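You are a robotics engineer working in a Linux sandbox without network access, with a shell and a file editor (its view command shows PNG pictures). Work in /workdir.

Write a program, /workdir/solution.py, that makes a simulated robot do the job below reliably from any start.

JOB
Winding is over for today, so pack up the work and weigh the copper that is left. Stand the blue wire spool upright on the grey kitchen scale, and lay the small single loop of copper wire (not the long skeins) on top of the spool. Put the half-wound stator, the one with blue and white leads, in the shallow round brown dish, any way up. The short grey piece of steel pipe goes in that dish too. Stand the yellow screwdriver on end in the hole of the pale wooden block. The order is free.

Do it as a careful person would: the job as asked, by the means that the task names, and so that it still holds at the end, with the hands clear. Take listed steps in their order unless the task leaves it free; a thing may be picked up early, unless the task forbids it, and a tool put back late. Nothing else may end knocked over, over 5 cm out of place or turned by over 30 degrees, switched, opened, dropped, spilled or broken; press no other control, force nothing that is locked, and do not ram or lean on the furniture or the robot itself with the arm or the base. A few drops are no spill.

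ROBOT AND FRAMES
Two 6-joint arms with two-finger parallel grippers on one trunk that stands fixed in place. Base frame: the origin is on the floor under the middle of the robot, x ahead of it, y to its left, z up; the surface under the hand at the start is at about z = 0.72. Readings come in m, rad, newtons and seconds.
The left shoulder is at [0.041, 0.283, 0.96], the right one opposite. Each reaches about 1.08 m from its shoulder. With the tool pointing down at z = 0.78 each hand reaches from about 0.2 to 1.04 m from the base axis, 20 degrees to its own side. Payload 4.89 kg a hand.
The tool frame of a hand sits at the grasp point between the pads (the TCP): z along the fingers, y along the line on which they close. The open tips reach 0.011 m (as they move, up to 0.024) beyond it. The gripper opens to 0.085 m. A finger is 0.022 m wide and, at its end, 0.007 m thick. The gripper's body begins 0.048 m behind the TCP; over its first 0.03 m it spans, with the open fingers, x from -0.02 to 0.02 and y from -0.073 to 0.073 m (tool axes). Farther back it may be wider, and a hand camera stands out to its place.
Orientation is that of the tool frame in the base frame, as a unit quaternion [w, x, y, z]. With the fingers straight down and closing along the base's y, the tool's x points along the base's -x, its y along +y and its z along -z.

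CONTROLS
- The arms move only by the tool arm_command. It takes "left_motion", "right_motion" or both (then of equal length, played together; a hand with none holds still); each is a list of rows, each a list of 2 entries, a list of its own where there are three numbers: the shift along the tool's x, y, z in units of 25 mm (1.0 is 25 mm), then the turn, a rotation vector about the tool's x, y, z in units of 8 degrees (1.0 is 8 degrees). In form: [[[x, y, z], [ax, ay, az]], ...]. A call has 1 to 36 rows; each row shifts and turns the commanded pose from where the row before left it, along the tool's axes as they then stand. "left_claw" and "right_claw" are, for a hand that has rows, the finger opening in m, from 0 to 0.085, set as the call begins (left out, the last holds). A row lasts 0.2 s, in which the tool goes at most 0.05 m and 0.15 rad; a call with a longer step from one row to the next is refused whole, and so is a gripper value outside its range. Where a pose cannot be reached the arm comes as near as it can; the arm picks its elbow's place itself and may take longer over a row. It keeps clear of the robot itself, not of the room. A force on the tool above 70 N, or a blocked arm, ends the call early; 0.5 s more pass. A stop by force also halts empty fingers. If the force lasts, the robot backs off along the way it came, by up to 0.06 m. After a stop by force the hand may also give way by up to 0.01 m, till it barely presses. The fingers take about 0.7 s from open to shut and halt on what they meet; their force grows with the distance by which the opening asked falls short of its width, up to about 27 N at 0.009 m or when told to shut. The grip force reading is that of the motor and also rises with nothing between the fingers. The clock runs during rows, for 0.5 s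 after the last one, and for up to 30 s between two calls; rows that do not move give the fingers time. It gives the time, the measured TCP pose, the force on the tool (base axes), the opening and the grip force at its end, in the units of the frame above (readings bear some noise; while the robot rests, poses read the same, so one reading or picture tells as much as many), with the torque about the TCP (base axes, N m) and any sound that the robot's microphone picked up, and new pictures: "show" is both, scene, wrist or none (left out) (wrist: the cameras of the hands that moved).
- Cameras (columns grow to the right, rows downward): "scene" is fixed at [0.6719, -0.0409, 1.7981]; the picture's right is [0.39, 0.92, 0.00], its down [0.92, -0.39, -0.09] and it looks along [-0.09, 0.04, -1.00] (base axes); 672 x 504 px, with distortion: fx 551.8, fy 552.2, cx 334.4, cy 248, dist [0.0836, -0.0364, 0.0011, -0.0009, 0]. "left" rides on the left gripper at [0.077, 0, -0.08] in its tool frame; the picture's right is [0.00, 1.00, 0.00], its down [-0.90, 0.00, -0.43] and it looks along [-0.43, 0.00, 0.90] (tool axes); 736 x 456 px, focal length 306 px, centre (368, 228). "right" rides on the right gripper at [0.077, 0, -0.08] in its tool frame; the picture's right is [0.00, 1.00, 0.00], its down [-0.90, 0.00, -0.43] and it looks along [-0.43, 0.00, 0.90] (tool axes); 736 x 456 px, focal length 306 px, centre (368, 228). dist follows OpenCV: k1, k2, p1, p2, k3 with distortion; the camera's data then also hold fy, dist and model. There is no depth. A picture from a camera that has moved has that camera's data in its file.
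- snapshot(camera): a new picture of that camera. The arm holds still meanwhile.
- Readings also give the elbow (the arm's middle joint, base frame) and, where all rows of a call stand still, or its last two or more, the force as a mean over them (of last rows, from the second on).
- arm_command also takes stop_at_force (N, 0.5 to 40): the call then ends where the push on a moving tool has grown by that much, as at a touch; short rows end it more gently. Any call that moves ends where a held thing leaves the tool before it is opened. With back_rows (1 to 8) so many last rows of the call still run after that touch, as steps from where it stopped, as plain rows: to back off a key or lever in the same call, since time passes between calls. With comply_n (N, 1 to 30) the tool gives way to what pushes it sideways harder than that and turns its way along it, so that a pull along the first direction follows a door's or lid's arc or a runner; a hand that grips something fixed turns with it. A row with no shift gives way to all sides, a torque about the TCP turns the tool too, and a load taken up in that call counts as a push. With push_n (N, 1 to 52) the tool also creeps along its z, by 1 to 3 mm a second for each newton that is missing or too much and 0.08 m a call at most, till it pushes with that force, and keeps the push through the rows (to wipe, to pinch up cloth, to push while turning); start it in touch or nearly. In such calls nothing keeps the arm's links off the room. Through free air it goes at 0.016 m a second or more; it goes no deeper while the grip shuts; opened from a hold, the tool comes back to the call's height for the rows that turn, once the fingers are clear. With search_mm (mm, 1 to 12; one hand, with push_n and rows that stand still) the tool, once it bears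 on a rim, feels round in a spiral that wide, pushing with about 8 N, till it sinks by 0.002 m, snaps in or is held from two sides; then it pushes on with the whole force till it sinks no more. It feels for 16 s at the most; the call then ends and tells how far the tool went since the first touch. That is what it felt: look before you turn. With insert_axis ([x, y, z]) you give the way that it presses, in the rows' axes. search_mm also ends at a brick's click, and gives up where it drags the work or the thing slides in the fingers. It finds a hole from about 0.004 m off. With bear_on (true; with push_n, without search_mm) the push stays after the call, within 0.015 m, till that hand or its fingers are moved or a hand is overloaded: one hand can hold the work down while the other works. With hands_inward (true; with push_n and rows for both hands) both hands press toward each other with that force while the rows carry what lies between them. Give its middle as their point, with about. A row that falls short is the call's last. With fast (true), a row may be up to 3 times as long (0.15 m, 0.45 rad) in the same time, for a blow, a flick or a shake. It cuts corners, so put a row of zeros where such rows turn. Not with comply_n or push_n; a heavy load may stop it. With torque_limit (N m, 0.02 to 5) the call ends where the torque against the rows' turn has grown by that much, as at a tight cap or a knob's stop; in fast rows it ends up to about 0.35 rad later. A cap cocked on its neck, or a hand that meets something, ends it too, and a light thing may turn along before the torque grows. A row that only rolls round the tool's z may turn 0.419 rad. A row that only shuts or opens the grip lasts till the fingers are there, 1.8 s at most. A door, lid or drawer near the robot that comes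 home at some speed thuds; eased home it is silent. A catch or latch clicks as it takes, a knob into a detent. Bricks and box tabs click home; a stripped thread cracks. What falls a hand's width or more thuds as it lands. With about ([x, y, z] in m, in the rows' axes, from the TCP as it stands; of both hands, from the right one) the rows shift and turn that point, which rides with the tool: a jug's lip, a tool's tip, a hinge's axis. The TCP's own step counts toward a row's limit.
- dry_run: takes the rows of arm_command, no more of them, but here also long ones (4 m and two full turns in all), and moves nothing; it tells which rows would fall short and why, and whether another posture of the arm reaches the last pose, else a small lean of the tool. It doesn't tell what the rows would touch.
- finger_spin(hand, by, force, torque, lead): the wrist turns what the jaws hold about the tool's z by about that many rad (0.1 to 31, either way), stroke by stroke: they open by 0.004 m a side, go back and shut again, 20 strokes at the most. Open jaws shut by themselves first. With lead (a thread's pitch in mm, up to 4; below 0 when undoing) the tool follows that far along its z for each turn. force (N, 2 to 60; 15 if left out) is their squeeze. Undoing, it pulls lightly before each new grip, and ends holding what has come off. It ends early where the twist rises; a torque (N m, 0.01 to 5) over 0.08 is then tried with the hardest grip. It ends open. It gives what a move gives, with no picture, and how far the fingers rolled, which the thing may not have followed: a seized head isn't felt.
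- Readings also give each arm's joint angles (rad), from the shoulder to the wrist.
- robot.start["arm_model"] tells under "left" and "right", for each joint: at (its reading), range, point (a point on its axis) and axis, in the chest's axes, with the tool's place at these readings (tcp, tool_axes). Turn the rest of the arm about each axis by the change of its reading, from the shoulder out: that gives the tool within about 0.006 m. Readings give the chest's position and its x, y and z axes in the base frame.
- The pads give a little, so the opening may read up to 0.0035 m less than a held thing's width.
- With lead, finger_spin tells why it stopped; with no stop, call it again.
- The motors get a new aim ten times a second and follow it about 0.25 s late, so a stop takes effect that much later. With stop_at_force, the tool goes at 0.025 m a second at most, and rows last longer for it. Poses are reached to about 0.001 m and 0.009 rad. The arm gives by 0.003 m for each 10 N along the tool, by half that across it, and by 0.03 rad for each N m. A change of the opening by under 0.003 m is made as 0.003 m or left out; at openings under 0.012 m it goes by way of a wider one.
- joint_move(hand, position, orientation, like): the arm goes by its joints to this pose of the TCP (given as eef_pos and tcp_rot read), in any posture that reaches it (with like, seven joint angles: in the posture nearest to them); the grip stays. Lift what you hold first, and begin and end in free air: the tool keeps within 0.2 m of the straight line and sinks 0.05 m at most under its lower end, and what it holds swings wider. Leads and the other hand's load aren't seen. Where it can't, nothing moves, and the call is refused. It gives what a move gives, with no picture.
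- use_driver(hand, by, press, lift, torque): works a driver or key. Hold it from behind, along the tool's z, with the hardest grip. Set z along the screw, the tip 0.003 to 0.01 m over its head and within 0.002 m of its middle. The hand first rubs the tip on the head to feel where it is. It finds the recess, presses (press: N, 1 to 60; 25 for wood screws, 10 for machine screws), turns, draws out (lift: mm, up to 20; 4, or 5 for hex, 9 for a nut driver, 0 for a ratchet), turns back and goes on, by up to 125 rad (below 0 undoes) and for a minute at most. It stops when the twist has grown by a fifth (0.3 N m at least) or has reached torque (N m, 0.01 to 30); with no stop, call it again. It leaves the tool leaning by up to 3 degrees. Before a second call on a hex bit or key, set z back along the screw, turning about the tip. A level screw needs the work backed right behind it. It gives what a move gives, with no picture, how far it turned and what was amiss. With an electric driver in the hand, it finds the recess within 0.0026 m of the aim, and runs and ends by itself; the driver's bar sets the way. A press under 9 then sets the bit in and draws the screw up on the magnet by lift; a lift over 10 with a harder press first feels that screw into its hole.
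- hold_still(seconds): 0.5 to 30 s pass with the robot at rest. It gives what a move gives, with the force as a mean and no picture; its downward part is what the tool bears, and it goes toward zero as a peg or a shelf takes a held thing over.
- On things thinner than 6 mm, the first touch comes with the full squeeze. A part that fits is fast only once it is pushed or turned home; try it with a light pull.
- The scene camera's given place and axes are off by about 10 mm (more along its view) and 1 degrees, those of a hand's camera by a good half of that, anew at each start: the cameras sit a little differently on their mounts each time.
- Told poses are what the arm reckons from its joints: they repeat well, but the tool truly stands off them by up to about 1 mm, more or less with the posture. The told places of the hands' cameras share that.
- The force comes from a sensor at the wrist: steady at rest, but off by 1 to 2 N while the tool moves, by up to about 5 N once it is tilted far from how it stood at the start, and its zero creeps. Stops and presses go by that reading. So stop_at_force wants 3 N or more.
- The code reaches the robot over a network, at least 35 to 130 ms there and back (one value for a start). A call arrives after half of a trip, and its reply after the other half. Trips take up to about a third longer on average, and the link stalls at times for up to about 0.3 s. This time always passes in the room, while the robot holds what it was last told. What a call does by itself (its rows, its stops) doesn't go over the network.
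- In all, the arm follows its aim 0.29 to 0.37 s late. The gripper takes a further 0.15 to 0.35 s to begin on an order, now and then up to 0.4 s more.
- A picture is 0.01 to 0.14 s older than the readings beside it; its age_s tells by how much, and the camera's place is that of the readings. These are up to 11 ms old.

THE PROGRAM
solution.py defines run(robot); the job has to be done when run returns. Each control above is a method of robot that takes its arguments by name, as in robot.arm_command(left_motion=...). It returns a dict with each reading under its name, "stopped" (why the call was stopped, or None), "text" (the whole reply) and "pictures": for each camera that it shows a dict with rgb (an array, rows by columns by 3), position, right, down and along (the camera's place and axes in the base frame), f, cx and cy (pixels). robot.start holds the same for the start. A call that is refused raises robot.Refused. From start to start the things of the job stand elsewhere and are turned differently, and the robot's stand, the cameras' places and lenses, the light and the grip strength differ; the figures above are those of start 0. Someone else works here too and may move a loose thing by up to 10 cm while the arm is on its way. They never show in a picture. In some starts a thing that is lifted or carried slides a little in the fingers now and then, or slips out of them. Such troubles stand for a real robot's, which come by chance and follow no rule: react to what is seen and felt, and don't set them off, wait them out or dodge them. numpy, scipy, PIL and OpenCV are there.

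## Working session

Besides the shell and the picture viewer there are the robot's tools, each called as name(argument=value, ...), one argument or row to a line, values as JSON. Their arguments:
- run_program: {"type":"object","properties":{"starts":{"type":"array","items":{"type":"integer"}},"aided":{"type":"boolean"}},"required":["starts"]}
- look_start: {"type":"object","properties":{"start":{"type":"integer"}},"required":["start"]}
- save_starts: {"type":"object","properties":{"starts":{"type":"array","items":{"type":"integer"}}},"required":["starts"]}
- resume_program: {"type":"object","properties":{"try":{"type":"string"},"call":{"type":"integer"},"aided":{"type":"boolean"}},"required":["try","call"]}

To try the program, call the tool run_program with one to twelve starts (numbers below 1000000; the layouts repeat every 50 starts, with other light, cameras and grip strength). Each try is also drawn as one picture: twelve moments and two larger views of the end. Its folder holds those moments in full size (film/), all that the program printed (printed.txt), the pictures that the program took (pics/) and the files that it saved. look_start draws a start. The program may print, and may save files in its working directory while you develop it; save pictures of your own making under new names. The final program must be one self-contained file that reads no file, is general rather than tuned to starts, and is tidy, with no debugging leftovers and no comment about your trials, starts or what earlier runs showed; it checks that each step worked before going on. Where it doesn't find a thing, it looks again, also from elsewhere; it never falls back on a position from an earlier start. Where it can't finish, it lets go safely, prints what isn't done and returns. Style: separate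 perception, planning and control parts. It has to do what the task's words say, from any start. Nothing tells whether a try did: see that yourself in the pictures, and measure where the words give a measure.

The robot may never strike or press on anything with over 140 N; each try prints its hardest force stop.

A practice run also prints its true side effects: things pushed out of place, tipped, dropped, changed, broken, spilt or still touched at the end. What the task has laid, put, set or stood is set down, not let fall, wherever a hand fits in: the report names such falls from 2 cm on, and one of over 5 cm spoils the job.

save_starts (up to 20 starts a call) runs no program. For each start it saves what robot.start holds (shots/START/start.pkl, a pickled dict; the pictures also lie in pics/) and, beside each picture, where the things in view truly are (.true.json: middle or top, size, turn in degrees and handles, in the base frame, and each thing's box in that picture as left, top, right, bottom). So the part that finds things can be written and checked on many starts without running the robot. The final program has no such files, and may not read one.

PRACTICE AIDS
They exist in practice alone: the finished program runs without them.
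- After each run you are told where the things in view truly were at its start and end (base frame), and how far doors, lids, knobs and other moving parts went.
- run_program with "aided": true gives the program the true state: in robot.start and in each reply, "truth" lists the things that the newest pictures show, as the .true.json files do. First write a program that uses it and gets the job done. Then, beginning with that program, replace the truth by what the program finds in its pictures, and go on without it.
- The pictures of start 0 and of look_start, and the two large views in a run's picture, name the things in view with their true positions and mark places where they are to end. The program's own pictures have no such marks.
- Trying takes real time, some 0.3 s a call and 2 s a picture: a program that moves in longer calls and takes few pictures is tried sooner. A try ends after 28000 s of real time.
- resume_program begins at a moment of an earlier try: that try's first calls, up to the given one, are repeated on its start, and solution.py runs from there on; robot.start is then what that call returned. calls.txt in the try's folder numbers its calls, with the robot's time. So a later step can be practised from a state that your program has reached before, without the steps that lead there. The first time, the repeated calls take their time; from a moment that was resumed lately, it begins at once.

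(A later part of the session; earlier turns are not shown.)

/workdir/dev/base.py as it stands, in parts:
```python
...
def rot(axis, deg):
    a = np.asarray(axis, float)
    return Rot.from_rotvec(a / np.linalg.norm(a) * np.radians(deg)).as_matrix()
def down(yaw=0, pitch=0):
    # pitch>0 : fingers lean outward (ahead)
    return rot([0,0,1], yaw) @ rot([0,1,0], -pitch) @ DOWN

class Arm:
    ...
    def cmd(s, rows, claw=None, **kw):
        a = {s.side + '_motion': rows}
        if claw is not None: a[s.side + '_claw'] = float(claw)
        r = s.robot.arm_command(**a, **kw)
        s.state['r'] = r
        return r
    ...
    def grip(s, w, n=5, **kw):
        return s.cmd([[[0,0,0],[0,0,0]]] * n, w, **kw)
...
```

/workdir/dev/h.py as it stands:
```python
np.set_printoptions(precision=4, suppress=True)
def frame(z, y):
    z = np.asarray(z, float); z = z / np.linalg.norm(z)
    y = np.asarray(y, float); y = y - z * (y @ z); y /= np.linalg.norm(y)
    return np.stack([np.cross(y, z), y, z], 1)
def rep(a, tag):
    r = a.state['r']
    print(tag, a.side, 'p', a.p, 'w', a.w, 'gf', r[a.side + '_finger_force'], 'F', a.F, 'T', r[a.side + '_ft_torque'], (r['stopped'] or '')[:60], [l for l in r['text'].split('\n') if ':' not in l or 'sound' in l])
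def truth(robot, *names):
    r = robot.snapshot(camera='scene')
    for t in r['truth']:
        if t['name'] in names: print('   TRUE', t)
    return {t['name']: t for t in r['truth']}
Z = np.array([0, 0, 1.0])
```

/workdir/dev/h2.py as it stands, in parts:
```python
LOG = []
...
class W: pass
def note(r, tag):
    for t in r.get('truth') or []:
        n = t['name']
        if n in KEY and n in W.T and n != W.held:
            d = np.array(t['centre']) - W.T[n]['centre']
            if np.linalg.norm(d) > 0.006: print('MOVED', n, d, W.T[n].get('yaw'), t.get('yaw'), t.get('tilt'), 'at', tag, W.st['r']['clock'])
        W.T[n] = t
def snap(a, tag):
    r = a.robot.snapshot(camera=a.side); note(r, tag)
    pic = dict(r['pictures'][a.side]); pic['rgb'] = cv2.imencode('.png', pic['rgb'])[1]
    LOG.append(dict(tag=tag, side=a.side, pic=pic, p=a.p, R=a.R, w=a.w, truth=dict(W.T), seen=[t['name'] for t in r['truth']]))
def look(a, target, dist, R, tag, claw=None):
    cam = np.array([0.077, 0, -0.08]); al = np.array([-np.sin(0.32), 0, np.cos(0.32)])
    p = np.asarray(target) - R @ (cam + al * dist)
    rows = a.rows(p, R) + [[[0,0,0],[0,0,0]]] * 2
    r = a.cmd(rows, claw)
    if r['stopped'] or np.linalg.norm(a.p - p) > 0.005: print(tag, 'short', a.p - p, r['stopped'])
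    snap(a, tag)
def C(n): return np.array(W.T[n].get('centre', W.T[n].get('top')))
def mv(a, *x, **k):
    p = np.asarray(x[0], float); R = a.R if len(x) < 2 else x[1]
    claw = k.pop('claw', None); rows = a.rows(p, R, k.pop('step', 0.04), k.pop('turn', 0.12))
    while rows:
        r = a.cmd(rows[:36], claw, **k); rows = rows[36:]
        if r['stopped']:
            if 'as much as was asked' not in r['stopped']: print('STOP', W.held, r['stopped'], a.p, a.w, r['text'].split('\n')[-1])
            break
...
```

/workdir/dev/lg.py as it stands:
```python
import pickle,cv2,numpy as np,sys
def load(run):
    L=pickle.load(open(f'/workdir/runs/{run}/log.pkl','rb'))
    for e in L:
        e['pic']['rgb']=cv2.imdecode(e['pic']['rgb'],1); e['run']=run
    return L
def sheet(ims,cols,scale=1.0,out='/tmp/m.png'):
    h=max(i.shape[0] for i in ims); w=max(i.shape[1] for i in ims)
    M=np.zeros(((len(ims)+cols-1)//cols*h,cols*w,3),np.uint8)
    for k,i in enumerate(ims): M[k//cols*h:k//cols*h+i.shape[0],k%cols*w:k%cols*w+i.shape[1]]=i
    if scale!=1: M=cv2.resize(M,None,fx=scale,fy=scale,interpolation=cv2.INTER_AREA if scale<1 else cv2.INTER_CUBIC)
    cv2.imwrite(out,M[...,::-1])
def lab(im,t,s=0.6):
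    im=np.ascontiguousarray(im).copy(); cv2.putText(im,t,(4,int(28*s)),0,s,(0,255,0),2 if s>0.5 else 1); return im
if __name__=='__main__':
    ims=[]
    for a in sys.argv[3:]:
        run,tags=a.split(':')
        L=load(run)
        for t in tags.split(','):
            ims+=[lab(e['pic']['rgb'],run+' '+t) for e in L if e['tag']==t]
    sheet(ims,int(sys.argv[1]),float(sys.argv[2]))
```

View /tmp/m.png

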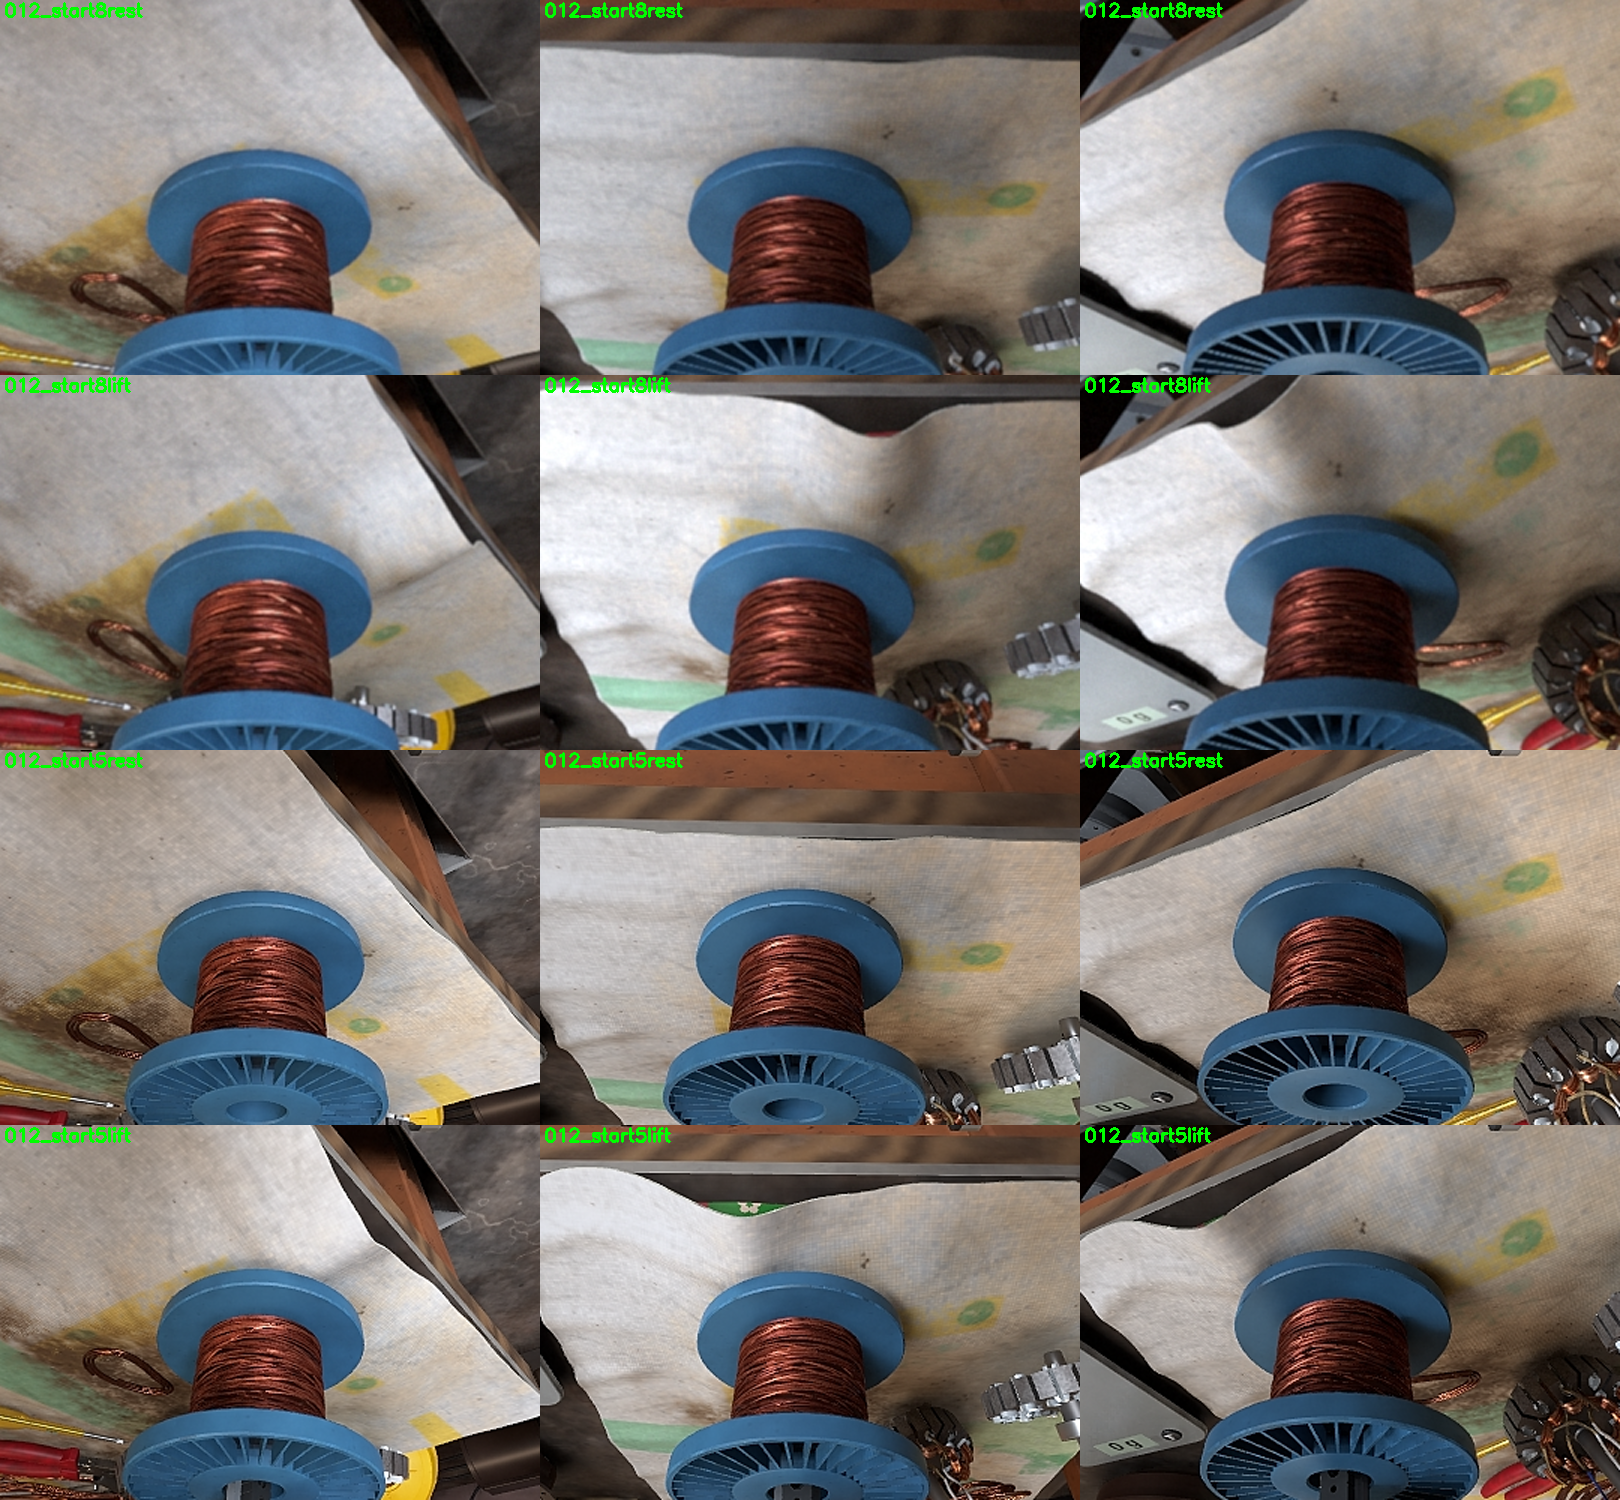

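```bash
cd /workdir; cat > dev/e11.py <<'E'
def level(a, cam, az, tag):
    R = down(az + 180, 66)
    p = np.asarray(cam) - R @ np.array([0.077, 0, -0.08])
    if tag == 'first': mv(a, p + Z * 0.15, R)
    mv(a, p, R); a.grip(None, 2)
    if np.linalg.norm(a.p - p) > 0.005: print(tag, 'short', a.p - p)
    snap(a, tag)
def job(robot):
    st = {'r': robot.start}; W.st = st; W.held = None; W.T = {}; note(robot.start, 'start')
    L, Rr = Arm(robot, 'left', st), Arm(robot, 'right', st)
    def f(tag):
        Rr.grip(None, 3); print(tag, '%.1f,%.1f,%.1f' % (*(Rr.F - F0),), np.round(np.array(st['r']['right_ft_torque']) - T0, 2), end='; ')
    n = 'blue wire spool'; W.held = n
    c = C(n); g = c + [0, -0.0365, 0.044]; print(c)
    edge = C('kitchen scale')[1] + 0.2
    mv(L, [0.6, 0.5, 1.05], down())
    level(L, [c[0], edge, 0.755], 90, 'first')
    mv(Rr, [0.6, 0, 1.0], down()); mv(Rr, g + Z * 0.06, down(), claw=0.066)
    mv(Rr, g, step=0.01, stop_at_force=8); Rr.grip(None, 3); F0 = Rr.F; T0 = st['r']['right_ft_torque']; Rr.grip(0.0, 6); f('shut')
    for k in range(3):
        mv(Rr, Rr.p + Z * 0.018, step=0.005); f('up'); snap(L, 'lift')
    level(L, [c[0] - 0.15, edge, 0.765], 125, 'lift')
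    level(L, [c[0] + 0.08, edge, 0.765], 70, 'lift')
E
cat dev/base.py dev/h.py dev/h2.py dev/e11.py > solution.py
```

```text
(no output)
```

run_program(
  starts=[8,5],
  aided=true,
)

```text
start 8: the program ran to its end; ended at 34 s after 26 calls; force stops 0; side effects: spool blue is still touched; picture: runs/013_start8/film.png
truly, at the start (base frame, m): pipe drift middle [0.842, -0.069, 0.729], turned -9.0 degrees; ceiling fan cover middle [0.378, 0.001, 0.74], turned -86.0 degrees; blue wire spool middle [0.704, 0.25, 0.766], turned -107.0 degrees; kitchen scale pan top [0.43, 0.268, 0.738], turned 0.0 degrees; small copper coil middle [0.714, 0.116, 0.723]; half-wound stator middle [0.82, 0.082, 0.778], turned -91.0 degrees; taped screwdriver middle [0.706, -0.018, 0.729], turned 21.0 degrees; pale winding stand bore top [0.45, -0.18, 0.744], turned -90.0 degrees; pliers middle [0.775, -0.086, 0.73], turned 38.0 degrees; pliers handle middle [0.756, -0.071, 0.73], turned to -0.0 degrees (shut 0.0, open 32.0); kitchen scale middle [0.43, 0.25, 0.729], turned 0.0 degrees; pale winding stand middle [0.45, -0.18, 0.742], turned -90.0 degrees; thin copper skein middle [0.835, -0.174, 0.728]; thick copper skein middle [0.834, -0.156, 0.724]; kitchen scale tare button middle [0.485, 0.164, 0.739], slid to -0.0 (shut 0.0, open 0.002); thick copper skein middle [0.852, -0.181, 0.725]
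truly, at the end (base frame, m): pipe drift middle [0.842, -0.069, 0.729], turned -10.0 degrees; ceiling fan cover middle [0.378, 0.001, 0.74], turned -86.0 degrees; blue wire spool middle [0.705, 0.247, 0.818], turned -107.0 degrees; kitchen scale pan top [0.43, 0.268, 0.738], turned 0.0 degrees; small copper coil middle [0.719, 0.116, 0.75]; half-wound stator middle [0.82, 0.081, 0.778], turned -90.0 degrees; taped screwdriver middle [0.709, -0.017, 0.731], turned 20.0 degrees; pale winding stand bore top [0.45, -0.18, 0.744], turned -90.0 degrees; stator lead middle [0.831, 0.112, 0.811]; stator lead middle [0.837, 0.116, 0.809]; stator lead middle [0.828, 0.085, 0.826]; woven sack middle [0.759, 0.057, 0.728], its own corners [[0.563, 0.351, 0.722], [0.558, -0.226, 0.722], [0.982, -0.247, 0.721], [0.983, 0.367, 0.721]], 98% lying open; stator bearing middle [0.906, 0.184, 0.773], turned to -0.0 degrees (shut 0.0, open 360.0); lined stator middle [0.906, 0.183, 0.776], turned -80.0 degrees; flowered oilcloth middle [0.761, 0.043, 0.72], its own corners [[0.549, 0.336, 0.72], [0.566, -0.257, 0.72], [0.978, -0.263, 0.72], [0.985, 0.344, 0.72]], 100% lying open; kitchen scale tare button middle [0.485, 0.164, 0.739], slid to -0.0 (shut 0.0, open 0.002)
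truly, parts that move: pliers handle turns from 0 (shut) to 32 (open) degrees: -0 at the start, -0 to -0 on the way, -0 at the end; kitchen scale tare button slides from 0 (shut) to 2 (open) mm: -0 at the start, -0 to -0 on the way, -0 at the end; stator bearing turns from 0 (shut) to 360 (open) degrees: 0 at the start, 0 to 0 on the way, -0 at the end
[0.704 0.25  0.766]
shut 0.3,0.7,0.1 [-0.06  0.01 -0.08]; up 1.7,-0.3,-6.7 [-0.34  0.01 -0.04]; up 2.6,-2.2,-7.7 [-0.32 -0.19 -0.06]; MOVED small copper coil [ 0.002 -0.001  0.012] None None None at lift 25.1
up 4.1,-3.2,-9.1 [-0.45 -0.21 -0.09]; MOVED small copper coil [0.003 0.    0.012] None None None at lift 27.9

start 5: the program ran to its end; ended at 36 s after 26 calls; force stops 0; side effects: spool blue is still touched; picture: runs/013_start5/film.png
truly, at the start (base frame, m): pipe drift middle [0.892, -0.169, 0.729], turned -9.0 degrees; ceiling fan cover middle [0.411, -0.092, 0.74], turned 91.0 degrees; blue wire spool middle [0.757, 0.167, 0.766], turned 165.0 degrees; kitchen scale pan top [0.48, 0.168, 0.738], turned 0.0 degrees; small copper coil middle [0.764, 0.016, 0.723]; half-wound stator middle [0.87, -0.018, 0.778], turned -91.0 degrees; taped screwdriver middle [0.756, -0.118, 0.729], turned 21.0 degrees; pale winding stand bore top [0.5, -0.28, 0.744], turned -90.0 degrees; pale winding stand middle [0.5, -0.28, 0.742], turned -90.0 degrees; pliers handle middle [0.806, -0.171, 0.73], turned to -0.0 degrees (shut 0.0, open 32.0); kitchen scale tare button middle [0.535, 0.064, 0.739], slid to -0.0 (shut 0.0, open 0.002); pliers middle [0.825, -0.186, 0.73], turned 38.0 degrees; kitchen scale middle [0.48, 0.15, 0.729], turned 0.0 degrees; stator lead middle [0.881, 0.014,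 0.81]; stator lead middle [0.887, 0.019, 0.808]; stator lead middle [0.877, -0.013, 0.825]
truly, at the end (base frame, m): pipe drift middle [0.892, -0.169, 0.729], turned -9.0 degrees; ceiling fan cover middle [0.411, -0.092, 0.74], turned 91.0 degrees; blue wire spool middle [0.759, 0.164, 0.819], turned 164.0 degrees; kitchen scale pan top [0.48, 0.168, 0.738], turned 0.0 degrees; small copper coil middle [0.765, 0.017, 0.723]; half-wound stator middle [0.87, -0.018, 0.778], turned -91.0 degrees; taped screwdriver middle [0.756, -0.118, 0.729], turned 21.0 degrees; stator lead middle [0.881, 0.014, 0.81]; stator lead middle [0.887, 0.019, 0.808]; stator lead middle [0.877, -0.013, 0.825]; stator bearing middle [0.958, 0.084, 0.773], turned to -0.0 degrees (shut 0.0, open 360.0); woven sack middle [0.808, -0.043, 0.721], its own corners [[0.592, 0.249, 0.721], [0.608, -0.329, 0.722], [1.032, -0.348, 0.721], [1.042, 0.266, 0.721]], 100% lying open; lined stator middle [0.959, 0.083, 0.776], turned -81.0 degrees; flowered oilcloth middle [0.811, -0.057, 0.72], its own corners [[0.6, 0.236, 0.72], [0.616, -0.357, 0.72], [1.028, -0.363, 0.72], [1.035, 0.244, 0.72]], 100% lying open; kitchen scale tare button middle [0.535, 0.064, 0.739], slid to -0.0 (shut 0.0, open 0.002); kitchen scale middle [0.48, 0.15, 0.729], turned 0.0 degrees
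truly, parts that move: pliers handle turns from 0 (shut) to 32 (open) degrees: -0 at the start, -0 to -0 on the way, -0 at the end; kitchen scale tare button slides from 0 (shut) to 2 (open) mm: -0 at the start, -0 to -0 on the way, -0 at the end; stator bearing turns from 0 (shut) to 360 (open) degrees: 0 at the start, 0 to 0 on the way, -0 at the end
[0.757 0.167 0.766]
shut -1.2,3.2,1.7 [-0.01  0.05  0.02]; up -0.1,0.5,-6.9 [-0.26 -0.02 -0.02]; up 0.6,-0.8,-6.6 [-0.27  0.04 -0.07]; up 0.5,-2.0,-7.6 [-0.43 -0.11 -0.1 ]; MOVED small copper coil [ 0.002 -0.001  0.013] None None None at lift 29.3
MOVED small copper coil [-0.001  0.001 -0.015] None None None at lift 35.9
```

```bash
cd /workdir; python3 -c "
import sys; sys.path.insert(0,'dev')
from lg import *
ims=[]
for r in ['013_start8','013_start5']:
    ims+=[lab(cv2.resize(np.ascontiguousarray(e['pic']['rgb'][110:290,218:518]),None,fx=1.8,fy=1.8,interpolation=cv2.INTER_CUBIC),r+e['tag']) for e in load(r)]
sheet(ims,3,1.0)"
```

```text
(no output)
```

View /tmp/m.png

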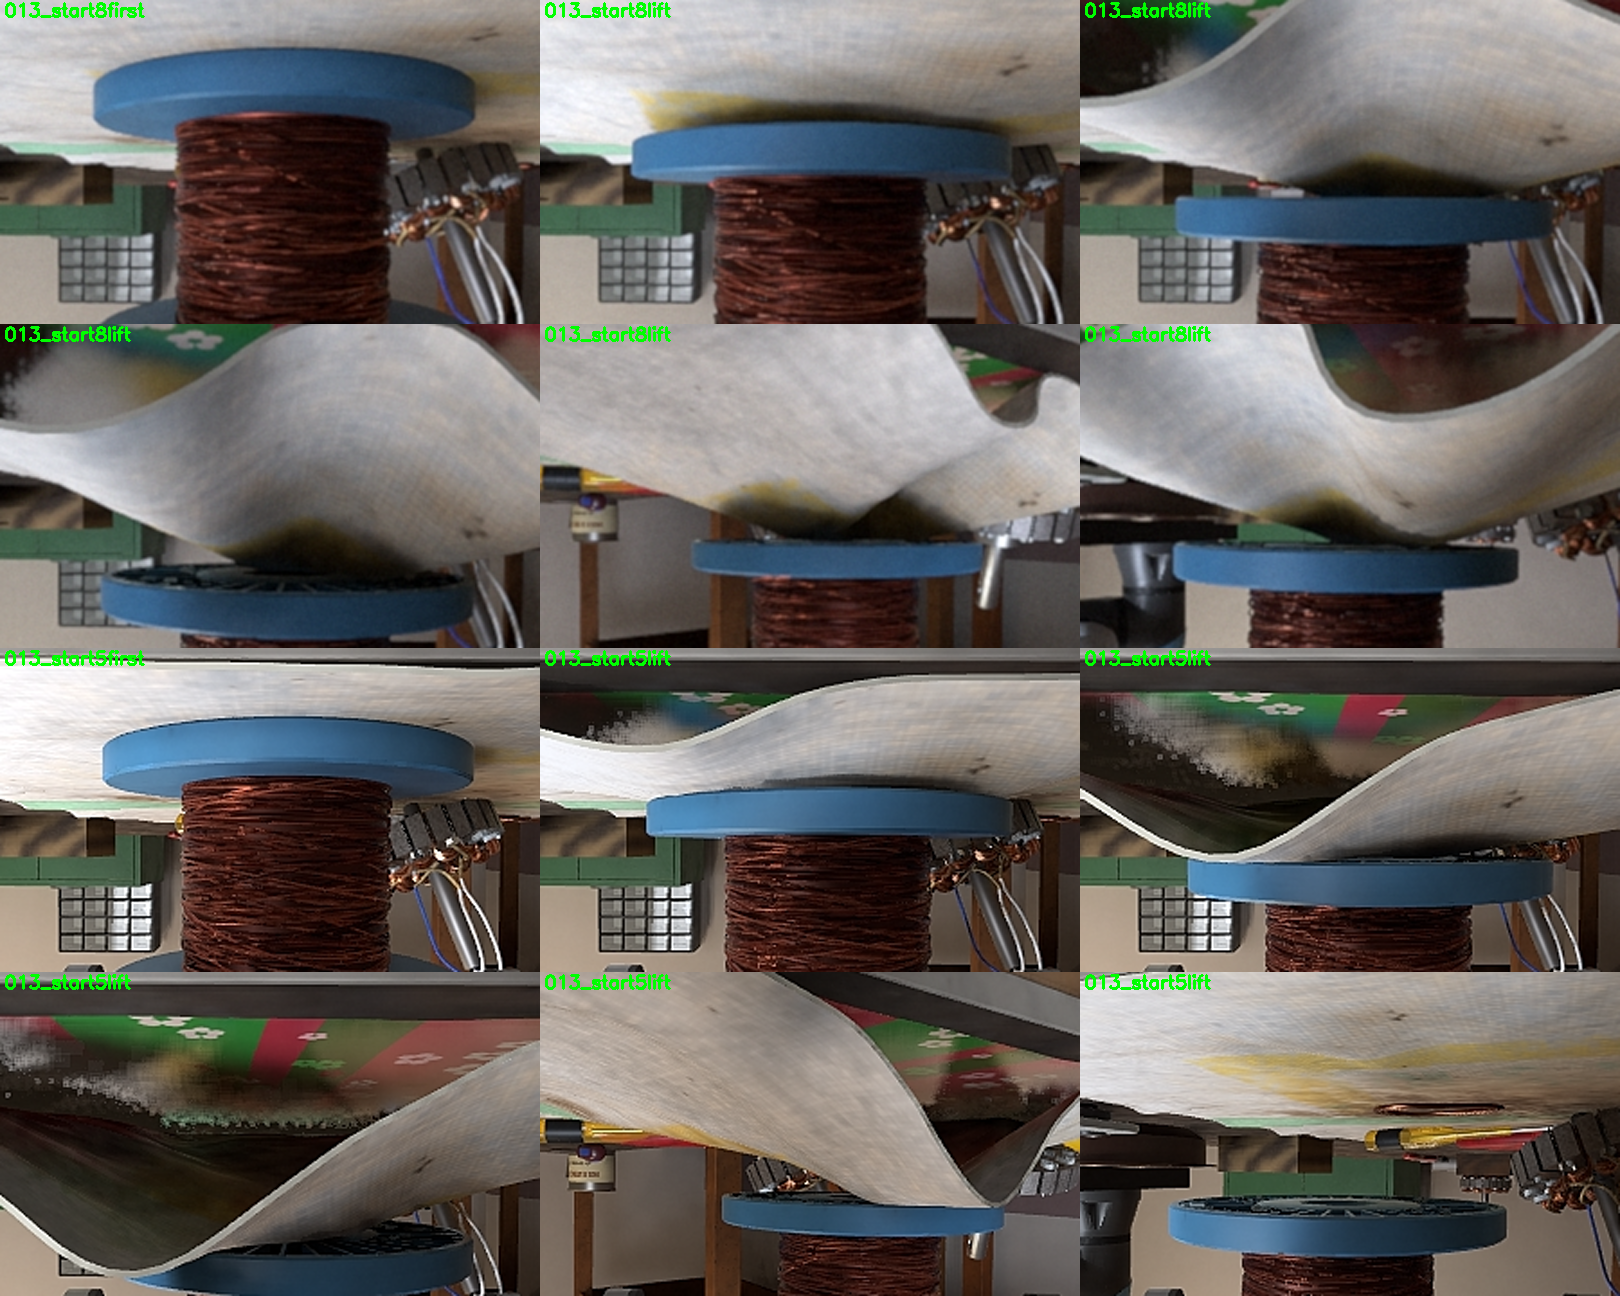

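```bash
cd /workdir
cat > dev/e12.py <<'E'
def flowmag(a, b, c):
    # median cloth shift (px) in front of the spool as the observer sees it
    g = [cv2.cvtColor(x['rgb'], cv2.COLOR_RGB2GRAY) for x in (a, b)]
    fl = cv2.DISOpticalFlow_create(cv2.DISOPTICAL_FLOW_PRESET_MEDIUM).calc(g[0], g[1], None)
    Rm = np.stack([a['right'], a['down'], a['along']], 1)
    P = np.array([np.r_[c[:2] + (rot(Z, t) @ [r, 0, 0])[:2], 0.722] for t in range(-170, -60, 10) for r in (0.075, 0.09)])
    q = (P - a['position']) @ Rm; uv = (q[:, :2] / q[:, 2:] * a['f'] + [a['cx'], a['cy']]).astype(int)
    return np.median(np.linalg.norm(fl[uv[:, 1].clip(0, 455), uv[:, 0].clip(0, 735)], axis=1))
def job(robot):
    st = {'r': robot.start}; W.st = st; W.held = None; W.T = {}; note(robot.start, 'start')
    L, Rr = Arm(robot, 'left', st), Arm(robot, 'right', st)
    def obs(tag):
        snap(Rr, tag); p = dict(LOG[-1]['pic']); p['rgb'] = cv2.imdecode(p['rgb'], 1); return p
    def f(tag):
        L.grip(None, 3); m = flowmag(ref, obs(tag), c)
        print(tag, '%.1f,%.1f,%.1f m%.1f' % (*(L.F - F0), m), end='; ')
        return m < 2.5
    n = 'blue wire spool'; W.held = n
    c = C(n); g = c + [0, 0.0365, 0.044]
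    mv(L, [0.6, 0.45, 1.0], down())
    look(Rr, np.r_[c[:2], 0.76], 0.27, down(60, 50), 'side')
    mv(L, g + Z * 0.06, down(), claw=0.066)
    mv(L, g, step=0.01, stop_at_force=8); L.grip(None, 3); F0 = L.F; ref = obs('ref'); L.grip(0.0, 6)
    mv(L, L.p + Z * 0.045, step=0.01)
    if f('up'): return
    p0, R0 = L.p, L.R; piv = np.r_[c[:2], 0.767]
    def sway(Q, sh=0, **k):
        mv(L, piv + Q @ (p0 - piv) + sh, Q @ R0, **k)
    st['r'] = robot.hold_still(seconds=10)
    if f('wait'): return
    for ax, a in ((Z, 45), ([1, 0, 0], 30), ([0, 1, 0], 30)):
        for s in (1, -1):
            sway(rot(ax, a * s), turn=0.08); L.grip(None, 5); sway(np.eye(3), turn=0.08)
            if f('%s%d' % ('xyz'[int(np.argmax(ax))], a * s)): return
    for d in ([0, 0, 1], [1, 0, 0], [0, 1, 0]):
        v = R0.T @ np.array(d) * 0.6; z = [0, 0, 0]
        L.cmd([[list(v), z], [z, z], [list(-2 * v), z], [z, z], [list(v), z]] * 6, fast=True); sway(np.eye(3))
        if f('shake' + 'xyz'[int(np.argmax(d))]): return
    for s in (1, -1):
        sway(rot(Z, 90 * s), turn=0.12); sway(np.eye(3), turn=0.12)
        if f('z%d' % (90 * s)): return
E
sed -i "s/if np.linalg.norm(d) > 0.006: print/if np.linalg.norm(d) > 0.006 and n != 'small copper coil': print/" dev/h2.py
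cat dev/base.py dev/h.py dev/h2.py dev/e12.py > solution.py
```

```text
(no output)
```

run_program(
  starts=[8,5,14,15],
  aided=true,
)

```text
start 8: the program ran to its end; ended at 116 s after 64 calls; force stops 0; side effects: spool blue is still touched; picture: runs/014_start8/film.png
truly, at the start (base frame, m): pipe drift middle [0.842, -0.069, 0.729], turned -9.0 degrees; ceiling fan cover middle [0.378, 0.001, 0.74], turned -86.0 degrees; blue wire spool middle [0.704, 0.25, 0.766], turned -107.0 degrees; kitchen scale pan top [0.43, 0.268, 0.738], turned 0.0 degrees; small copper coil middle [0.714, 0.116, 0.723]; half-wound stator middle [0.82, 0.082, 0.778], turned -91.0 degrees; taped screwdriver middle [0.706, -0.018, 0.729], turned 21.0 degrees; pale winding stand bore top [0.45, -0.18, 0.744], turned -90.0 degrees; pliers middle [0.775, -0.086, 0.73], turned 38.0 degrees; pliers handle middle [0.756, -0.071, 0.73], turned to -0.0 degrees (shut 0.0, open 32.0); kitchen scale middle [0.43, 0.25, 0.729], turned 0.0 degrees; pale winding stand middle [0.45, -0.18, 0.742], turned -90.0 degrees; thin copper skein middle [0.835, -0.174, 0.728]; thick copper skein middle [0.834, -0.156, 0.724]; kitchen scale tare button middle [0.485, 0.164, 0.739], slid to -0.0 (shut 0.0, open 0.002); thick copper skein middle [0.852, -0.181, 0.725]
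truly, at the end (base frame, m): pipe drift middle [0.84, -0.062, 0.729], turned -9.0 degrees; ceiling fan cover middle [0.378, 0.001, 0.74], turned -86.0 degrees; blue wire spool middle [0.704, 0.252, 0.805], turned -113.0 degrees; kitchen scale pan top [0.43, 0.268, 0.738], turned 0.0 degrees; small copper coil middle [0.713, 0.122, 0.723]; half-wound stator middle [0.817, 0.088, 0.778], turned -89.0 degrees; taped screwdriver middle [0.711, -0.008, 0.729], turned 20.0 degrees; woven sack middle [0.753, 0.064, 0.724], its own corners [[0.566, 0.36, 0.722], [0.559, -0.218, 0.722], [0.981, -0.236, 0.721], [0.942, 0.377, 0.721]], 94% lying open; stator lead middle [0.824, 0.094, 0.825]; kitchen scale tare button middle [0.485, 0.164, 0.739], slid to -0.0 (shut 0.0, open 0.002); stator lead middle [0.827, 0.121, 0.81]; stator lead middle [0.833, 0.125, 0.808]; flowered oilcloth middle [0.759, 0.048, 0.72], its own corners [[0.548, 0.337, 0.72], [0.568, -0.251, 0.72], [0.978, -0.253, 0.72], [0.982, 0.337, 0.72]], 100% lying open; stator bearing middle [0.884, 0.189, 0.773], turned to 0.0 degrees (shut 0.0, open 360.0); lined stator middle [0.885, 0.188, 0.776], turned -78.0 degrees; pliers handle middle [0.758, -0.063, 0.73], turned to -0.0 degrees (shut 0.0, open 32.0)
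truly, parts that move: pliers handle turns from 0 (shut) to 32 (open) degrees: -0 at the start, -0 to -0 on the way, -0 at the end; kitchen scale tare button slides from 0 (shut) to 2 (open) mm: -0 at the start, -0 to -0 on the way, -0 at the end; stator bearing turns from 0 (shut) to 360 (open) degrees: 0 at the start, 0 to 0 on the way, 0 at the end
up 1.8,-3.4,-7.9 m25.9; wait 1.7,-3.0,-7.9 m26.0; MOVED taped screwdriver [ 0.003  0.009 -0.001] 21.0 20.0 30 at z45 36.4
MOVED lined stator [-0.011  0.002  0.   ] -81.0 -80.0 19 at z45 36.4
z45 0.2,0.1,-6.7 m16.4; z-45 0.9,-0.3,-6.8 m16.6; x30 0.0,-0.1,-6.5 m16.7; x-30 0.5,0.2,-6.6 m16.6; y30 0.8,0.4,-6.9 m16.4; y-30 0.3,0.0,-6.3 m17.0; shakez 0.3,-0.5,-6.4 m16.8; shakex 0.1,-0.2,-6.4 m17.6; shakey 0.0,0.0,-6.4 m17.7; MOVED lined stator [-0.013  0.003  0.   ] -80.0 -78.0 19 at z90 107.9
z90 -0.1,0.0,-6.5 m17.9; z-90 0.7,-0.3,-6.5 m19.9;

start 5: the program ran to its end; ended at 118 s after 64 calls; force stops 0; side effects: blue wire spool was let fall 2 cm into its place; picture: runs/014_start5/film.png
truly, at the start (base frame, m): pipe drift middle [0.892, -0.169, 0.729], turned -9.0 degrees; ceiling fan cover middle [0.411, -0.092, 0.74], turned 91.0 degrees; blue wire spool middle [0.757, 0.167, 0.766], turned 165.0 degrees; kitchen scale pan top [0.48, 0.168, 0.738], turned 0.0 degrees; small copper coil middle [0.764, 0.016, 0.723]; half-wound stator middle [0.87, -0.018, 0.778], turned -91.0 degrees; taped screwdriver middle [0.756, -0.118, 0.729], turned 21.0 degrees; pale winding stand bore top [0.5, -0.28, 0.744], turned -90.0 degrees; pale winding stand middle [0.5, -0.28, 0.742], turned -90.0 degrees; pliers handle middle [0.806, -0.171, 0.73], turned to -0.0 degrees (shut 0.0, open 32.0); kitchen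 scale tare button middle [0.535, 0.064, 0.739], slid to -0.0 (shut 0.0, open 0.002); pliers middle [0.825, -0.186, 0.73], turned 38.0 degrees; kitchen scale middle [0.48, 0.15, 0.729], turned 0.0 degrees; stator lead middle [0.881, 0.014, 0.81]; stator lead middle [0.887, 0.019, 0.808]; stator lead middle [0.877, -0.013, 0.825]
truly, at the end (base frame, m): pipe drift middle [0.891, -0.16, 0.729], turned -10.0 degrees; ceiling fan cover middle [0.411, -0.092, 0.74], turned 91.0 degrees; blue wire spool middle [0.752, 0.169, 0.765], turned 160.0 degrees; kitchen scale pan top [0.48, 0.168, 0.738], turned 0.0 degrees; small copper coil middle [0.769, 0.029, 0.723]; half-wound stator middle [0.867, -0.01, 0.778], turned -88.0 degrees; taped screwdriver middle [0.76, -0.105, 0.729], turned 21.0 degrees; pale winding stand bore top [0.5, -0.28, 0.744], turned -90.0 degrees; stator lead middle [0.874, -0.004, 0.825]; stator lead middle [0.877, 0.023, 0.81]; kitchen scale tare button middle [0.535, 0.064, 0.739], slid to -0.0 (shut 0.0, open 0.002); woven sack middle [0.805, -0.033, 0.722], its own corners [[0.597, 0.26, 0.721], [0.61, -0.316, 0.722], [1.03, -0.337, 0.721], [1.012, 0.277, 0.721]], 97% lying open; stator lead middle [0.883, 0.027, 0.808]; flowered oilcloth middle [0.81, -0.051, 0.72], its own corners [[0.597, 0.238, 0.72], [0.619, -0.348, 0.72], [1.026, -0.353, 0.72], [1.033, 0.243, 0.72]], 100% lying open; stator bearing middle [0.944, 0.089, 0.773], turned to 0.0 degrees (shut 0.0, open 360.0); lined stator middle [0.945, 0.088, 0.776], turned -79.0 degrees
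truly, parts that move: pliers handle turns from 0 (shut) to 32 (open) degrees: -0 at the start, -0 to -0 on the way, -0 at the end; kitchen scale tare button slides from 0 (shut) to 2 (open) mm: -0 at the start, -0 to -0 on the way, -0 at the end; stator bearing turns from 0 (shut) to 360 (open) degrees: 0 at the start, 0 to 0 on the way, 0 at the end
up 2.5,-4.0,-7.7 m38.7; wait 2.3,-4.2,-7.7 m38.7; MOVED pipe drift [-0.001  0.009  0.   ] -10.0 -10.0 22 at z45 37.9
MOVED half-wound stator [-0.003  0.008  0.   ] -91.0 -88.0 24 at z45 37.9
MOVED taped screwdriver [ 0.003  0.011 -0.001] 21.0 21.0 30 at z45 37.9
MOVED lined stator [-0.014  0.005  0.   ] -81.0 -79.0 19 at z45 37.9
z45 0.4,-0.2,-6.2 m17.0; z-45 0.3,-0.4,-6.5 m16.4; x30 0.5,-0.7,-6.1 m16.3; x-30 -0.1,0.2,-6.2 m15.9; y30 0.1,-0.3,-6.1 m15.2; y-30 0.2,-0.2,-6.2 m15.9; shakez 0.5,-0.2,-6.3 m15.6; shakex 0.5,-0.2,-6.3 m15.7; shakey 0.5,-0.5,-6.1 m15.6; z90 0.4,-0.4,-6.1 m15.3; STOP blue wire spool stopped in row 13 (left hand): the held thing left the tool; the commanded pose is now the measured one [0.7604 0.1993 0.8557] 0.0048 stopped in row 13 (left hand): the held thing left the tool; the commanded pose is now the measured one
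z-90 -0.1,-0.6,0.0 m10.9;

start 14: the program ran to its end; ended at 120 s after 64 calls; force stops 0; side effects: spool blue is still touched; picture: runs/014_start14/film.png
truly, at the start (base frame, m): pipe drift middle [0.792, -0.119, 0.729], turned -9.0 degrees; ceiling fan cover middle [0.35, -0.02, 0.74], turned -90.0 degrees; blue wire spool middle [0.633, 0.24, 0.765], turned -101.0 degrees; kitchen scale pan top [0.38, 0.218, 0.738], turned 0.0 degrees; small copper coil middle [0.664, 0.066, 0.723]; half-wound stator middle [0.77, 0.032, 0.778], turned -91.0 degrees; taped screwdriver middle [0.656, -0.068, 0.729], turned 21.0 degrees; pale winding stand bore top [0.4, -0.23, 0.744], turned -90.0 degrees; thin copper skein middle [0.785, -0.224, 0.728]; thick copper skein middle [0.802, -0.231, 0.725]; thick copper skein middle [0.784, -0.206, 0.724]; thin copper skein middle [0.822, -0.232, 0.725]; pliers middle [0.725, -0.136, 0.73], turned 38.0 degrees; pin punch middle [0.792, -0.194, 0.725], turned -105.0 degrees; packing plate middle [0.831, -0.224, 0.723], turned -94.0 degrees; pliers handle middle [0.706, -0.121, 0.73], turned to -0.0 degrees (shut 0.0, open 32.0)
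truly, at the end (base frame, m): pipe drift middle [0.793, -0.116, 0.729], turned -11.0 degrees; ceiling fan cover middle [0.35, -0.02, 0.74], turned -90.0 degrees; blue wire spool middle [0.631, 0.243, 0.803], turned -98.0 degrees; kitchen scale pan top [0.38, 0.218, 0.738], turned 0.0 degrees; small copper coil middle [0.682, 0.08, 0.723]; half-wound stator middle [0.77, 0.033, 0.778], turned -90.0 degrees; taped screwdriver middle [0.671, -0.052, 0.73], turned 16.0 degrees; pale winding stand bore top [0.4, -0.23, 0.744], turned -90.0 degrees; kitchen scale tare button middle [0.435, 0.114, 0.739], slid to -0.0 (shut 0.0, open 0.002); woven sack middle [0.711, 0.015, 0.724], its own corners [[0.521, 0.322, 0.721], [0.51, -0.254, 0.722], [0.927, -0.297, 0.721], [0.919, 0.317, 0.721]], 93% lying open; stator lead middle [0.78, 0.065, 0.81]; stator lead middle [0.777, 0.038, 0.825]; stator lead middle [0.787, 0.069, 0.808]; kitchen scale middle [0.38, 0.2, 0.729], turned 0.0 degrees; flowered oilcloth middle [0.711, -0.005, 0.72], its own corners [[0.499, 0.286, 0.72], [0.517, -0.301, 0.72], [0.923, -0.313, 0.72], [0.936, 0.294, 0.72]], 100% lying open; stator bearing middle [0.855, 0.134, 0.773], turned to -0.0 degrees (shut 0.0, open 360.0)
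truly, parts that move: pliers handle turns from 0 (shut) to 32 (open) degrees: -0 at the start, -0 to -0 on the way, 0 at the end; kitchen scale tare button slides from 0 (shut) to 2 (open) mm: -0 at the start, -0 to -0 on the way, -0 at the end; stator bearing turns from 0 (shut) to 360 (open) degrees: 0 at the start, 0 to 0 on the way, -0 at the end
up 2.2,-2.5,-6.8 m40.0; wait 2.2,-2.4,-7.1 m40.3; MOVED taped screwdriver [0.008 0.009 0.   ] 21.0 20.0 30 at z45 37.7
z45 0.8,-0.3,-6.7 m32.3; z-45 0.6,-0.3,-6.4 m26.6; x30 0.7,-0.9,-6.0 m26.9; x-30 0.3,0.4,-6.4 m27.6; y30 0.2,-0.1,-6.6 m26.9; y-30 -0.1,1.0,-6.8 m26.9; shakez 0.5,0.4,-6.7 m26.8; shakex -0.8,0.4,-6.7 m27.4; shakey 0.4,0.2,-6.1 m28.6; z90 0.9,-0.8,-6.9 m27.8; z-90 0.9,-1.0,-6.0 m29.5;

start 15: the program ran to its end; ended at 118 s after 64 calls; force stops 0; side effects: spool blue is still touched; picture: runs/014_start15/film.png
truly, at the start (base frame, m): pipe drift middle [0.842, -0.069, 0.729], turned -9.0 degrees; ceiling fan cover middle [0.4, 0.03, 0.74], turned -90.0 degrees; blue wire spool middle [0.74, 0.281, 0.766], turned 102.0 degrees; kitchen scale pan top [0.43, 0.268, 0.738], turned 0.0 degrees; small copper coil middle [0.714, 0.117, 0.723]; half-wound stator middle [0.82, 0.082, 0.778], turned -91.0 degrees; taped screwdriver middle [0.706, -0.018, 0.729], turned 21.0 degrees; pale winding stand bore top [0.45, -0.18, 0.744], turned -90.0 degrees; pale winding stand middle [0.45, -0.18, 0.742], turned -90.0 degrees; pliers middle [0.775, -0.086, 0.73], turned 38.0 degrees; pliers handle middle [0.756, -0.071, 0.73], turned to -0.0 degrees (shut 0.0, open 32.0); thin copper skein middle [0.835, -0.174, 0.728]; thick copper skein middle [0.834, -0.156, 0.724]; thick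 copper skein middle [0.852, -0.181, 0.725]; pin punch middle [0.842, -0.144, 0.725], turned -105.0 degrees; thin copper skein middle [0.872, -0.182, 0.725]
truly, at the end (base frame, m): pipe drift middle [0.839, -0.035, 0.729], turned -11.0 degrees; ceiling fan cover middle [0.4, 0.03, 0.74], turned -90.0 degrees; blue wire spool middle [0.74, 0.281, 0.803], turned 97.0 degrees; kitchen scale pan top [0.43, 0.268, 0.738], turned 0.0 degrees; small copper coil middle [0.724, 0.156, 0.723]; half-wound stator middle [0.812, 0.079, 0.779], turned -95.0 degrees; taped screwdriver middle [0.721, 0.026, 0.729], turned 19.0 degrees; pale winding stand bore top [0.45, -0.18, 0.744], turned -90.0 degrees; stator lead middle [0.82, 0.085, 0.824]; stator lead middle [0.826, 0.089, 0.826]; woven sack middle [0.755, 0.091, 0.725], its own corners [[0.57, 0.399, 0.732], [0.556, -0.179, 0.722], [0.973, -0.216, 0.721], [0.943, 0.386, 0.72]], 91% lying open; stator lead middle [0.814, 0.054, 0.821]; flowered oilcloth middle [0.759, 0.065, 0.72], its own corners [[0.549, 0.344, 0.72], [0.567, -0.214, 0.72], [0.969, -0.231, 0.72], [0.984, 0.339, 0.72]], 98% lying open; stator bearing middle [0.892, 0.194, 0.773], turned to -0.0 degrees (shut 0.0, open 360.0); lined stator middle [0.892, 0.193, 0.776], turned -75.0 degrees; kitchen scale tare button middle [0.485, 0.164, 0.739], slid to -0.0 (shut 0.0, open 0.002)
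truly, parts that move: pliers handle turns from 0 (shut) to 32 (open) degrees: -0 at the start, -0 to -0 on the way, -0 at the end; kitchen scale tare button slides from 0 (shut) to 2 (open) mm: -0 at the start, -0 to -0 on the way, -0 at the end; stator bearing turns from 0 (shut) to 360 (open) degrees: 0 at the start, 0 to 0 on the way, -0 at the end
up 1.9,-5.2,-8.0 m35.1; wait 2.0,-4.8,-7.9 m34.8; MOVED pipe drift [-0.002  0.021  0.   ] -10.0 -11.0 22 at z45 36.8
MOVED half-wound stator [-0.002 -0.011  0.001] -90.0 -96.0 21 at z45 36.8
MOVED taped screwdriver [ 0.008  0.028 -0.001] 21.0 17.0 30 at z45 36.8
MOVED lined stator [-0.007  0.007  0.   ] -81.0 -80.0 19 at z45 36.8
z45 0.5,-0.3,-6.5 m46.5; MOVED lined stator [-0.007  0.     0.   ] -80.0 -75.0 19 at z-45 45.5
z-45 0.2,0.0,-6.3 m57.7; x30 -0.1,-0.1,-6.2 m39.9; x-30 0.0,0.2,-6.5 m38.9; y30 0.4,0.2,-6.3 m38.4; y-30 0.0,0.0,-6.2 m40.3; shakez 0.3,0.0,-6.4 m37.5; shakex -0.1,0.1,-6.5 m39.8; shakey 0.0,0.0,-6.4 m39.0; MOVED pipe drift [-0.002  0.013  0.   ] -11.0 -11.0 22 at z90 109.6
MOVED half-wound stator [-0.001  0.012  0.   ] -95.0 -95.0 21 at z90 109.6
MOVED taped screwdriver [-0.001  0.012  0.   ] 18.0 18.0 29 at z90 109.6
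z90 -0.1,0.1,-6.1 m53.5; z-90 0.2,0.0,-6.2 m32.5;
```

```bash
cd /workdir; python3 -c "
import sys; sys.path.insert(0,'dev')
from lg import *
ims=[]
for r in ['014_start8','014_start5','014_start14','014_start15']:
    ims+=[lab(np.ascontiguousarray(e['pic']['rgb'][0:230,168:568][::-1,::-1]),r[9:]+' '+e['tag']) for e in load(r) if e['tag'] in ('up','z45','y-30','z-90')]
sheet(ims,4,1.0)"
```

```text
(no output)
```

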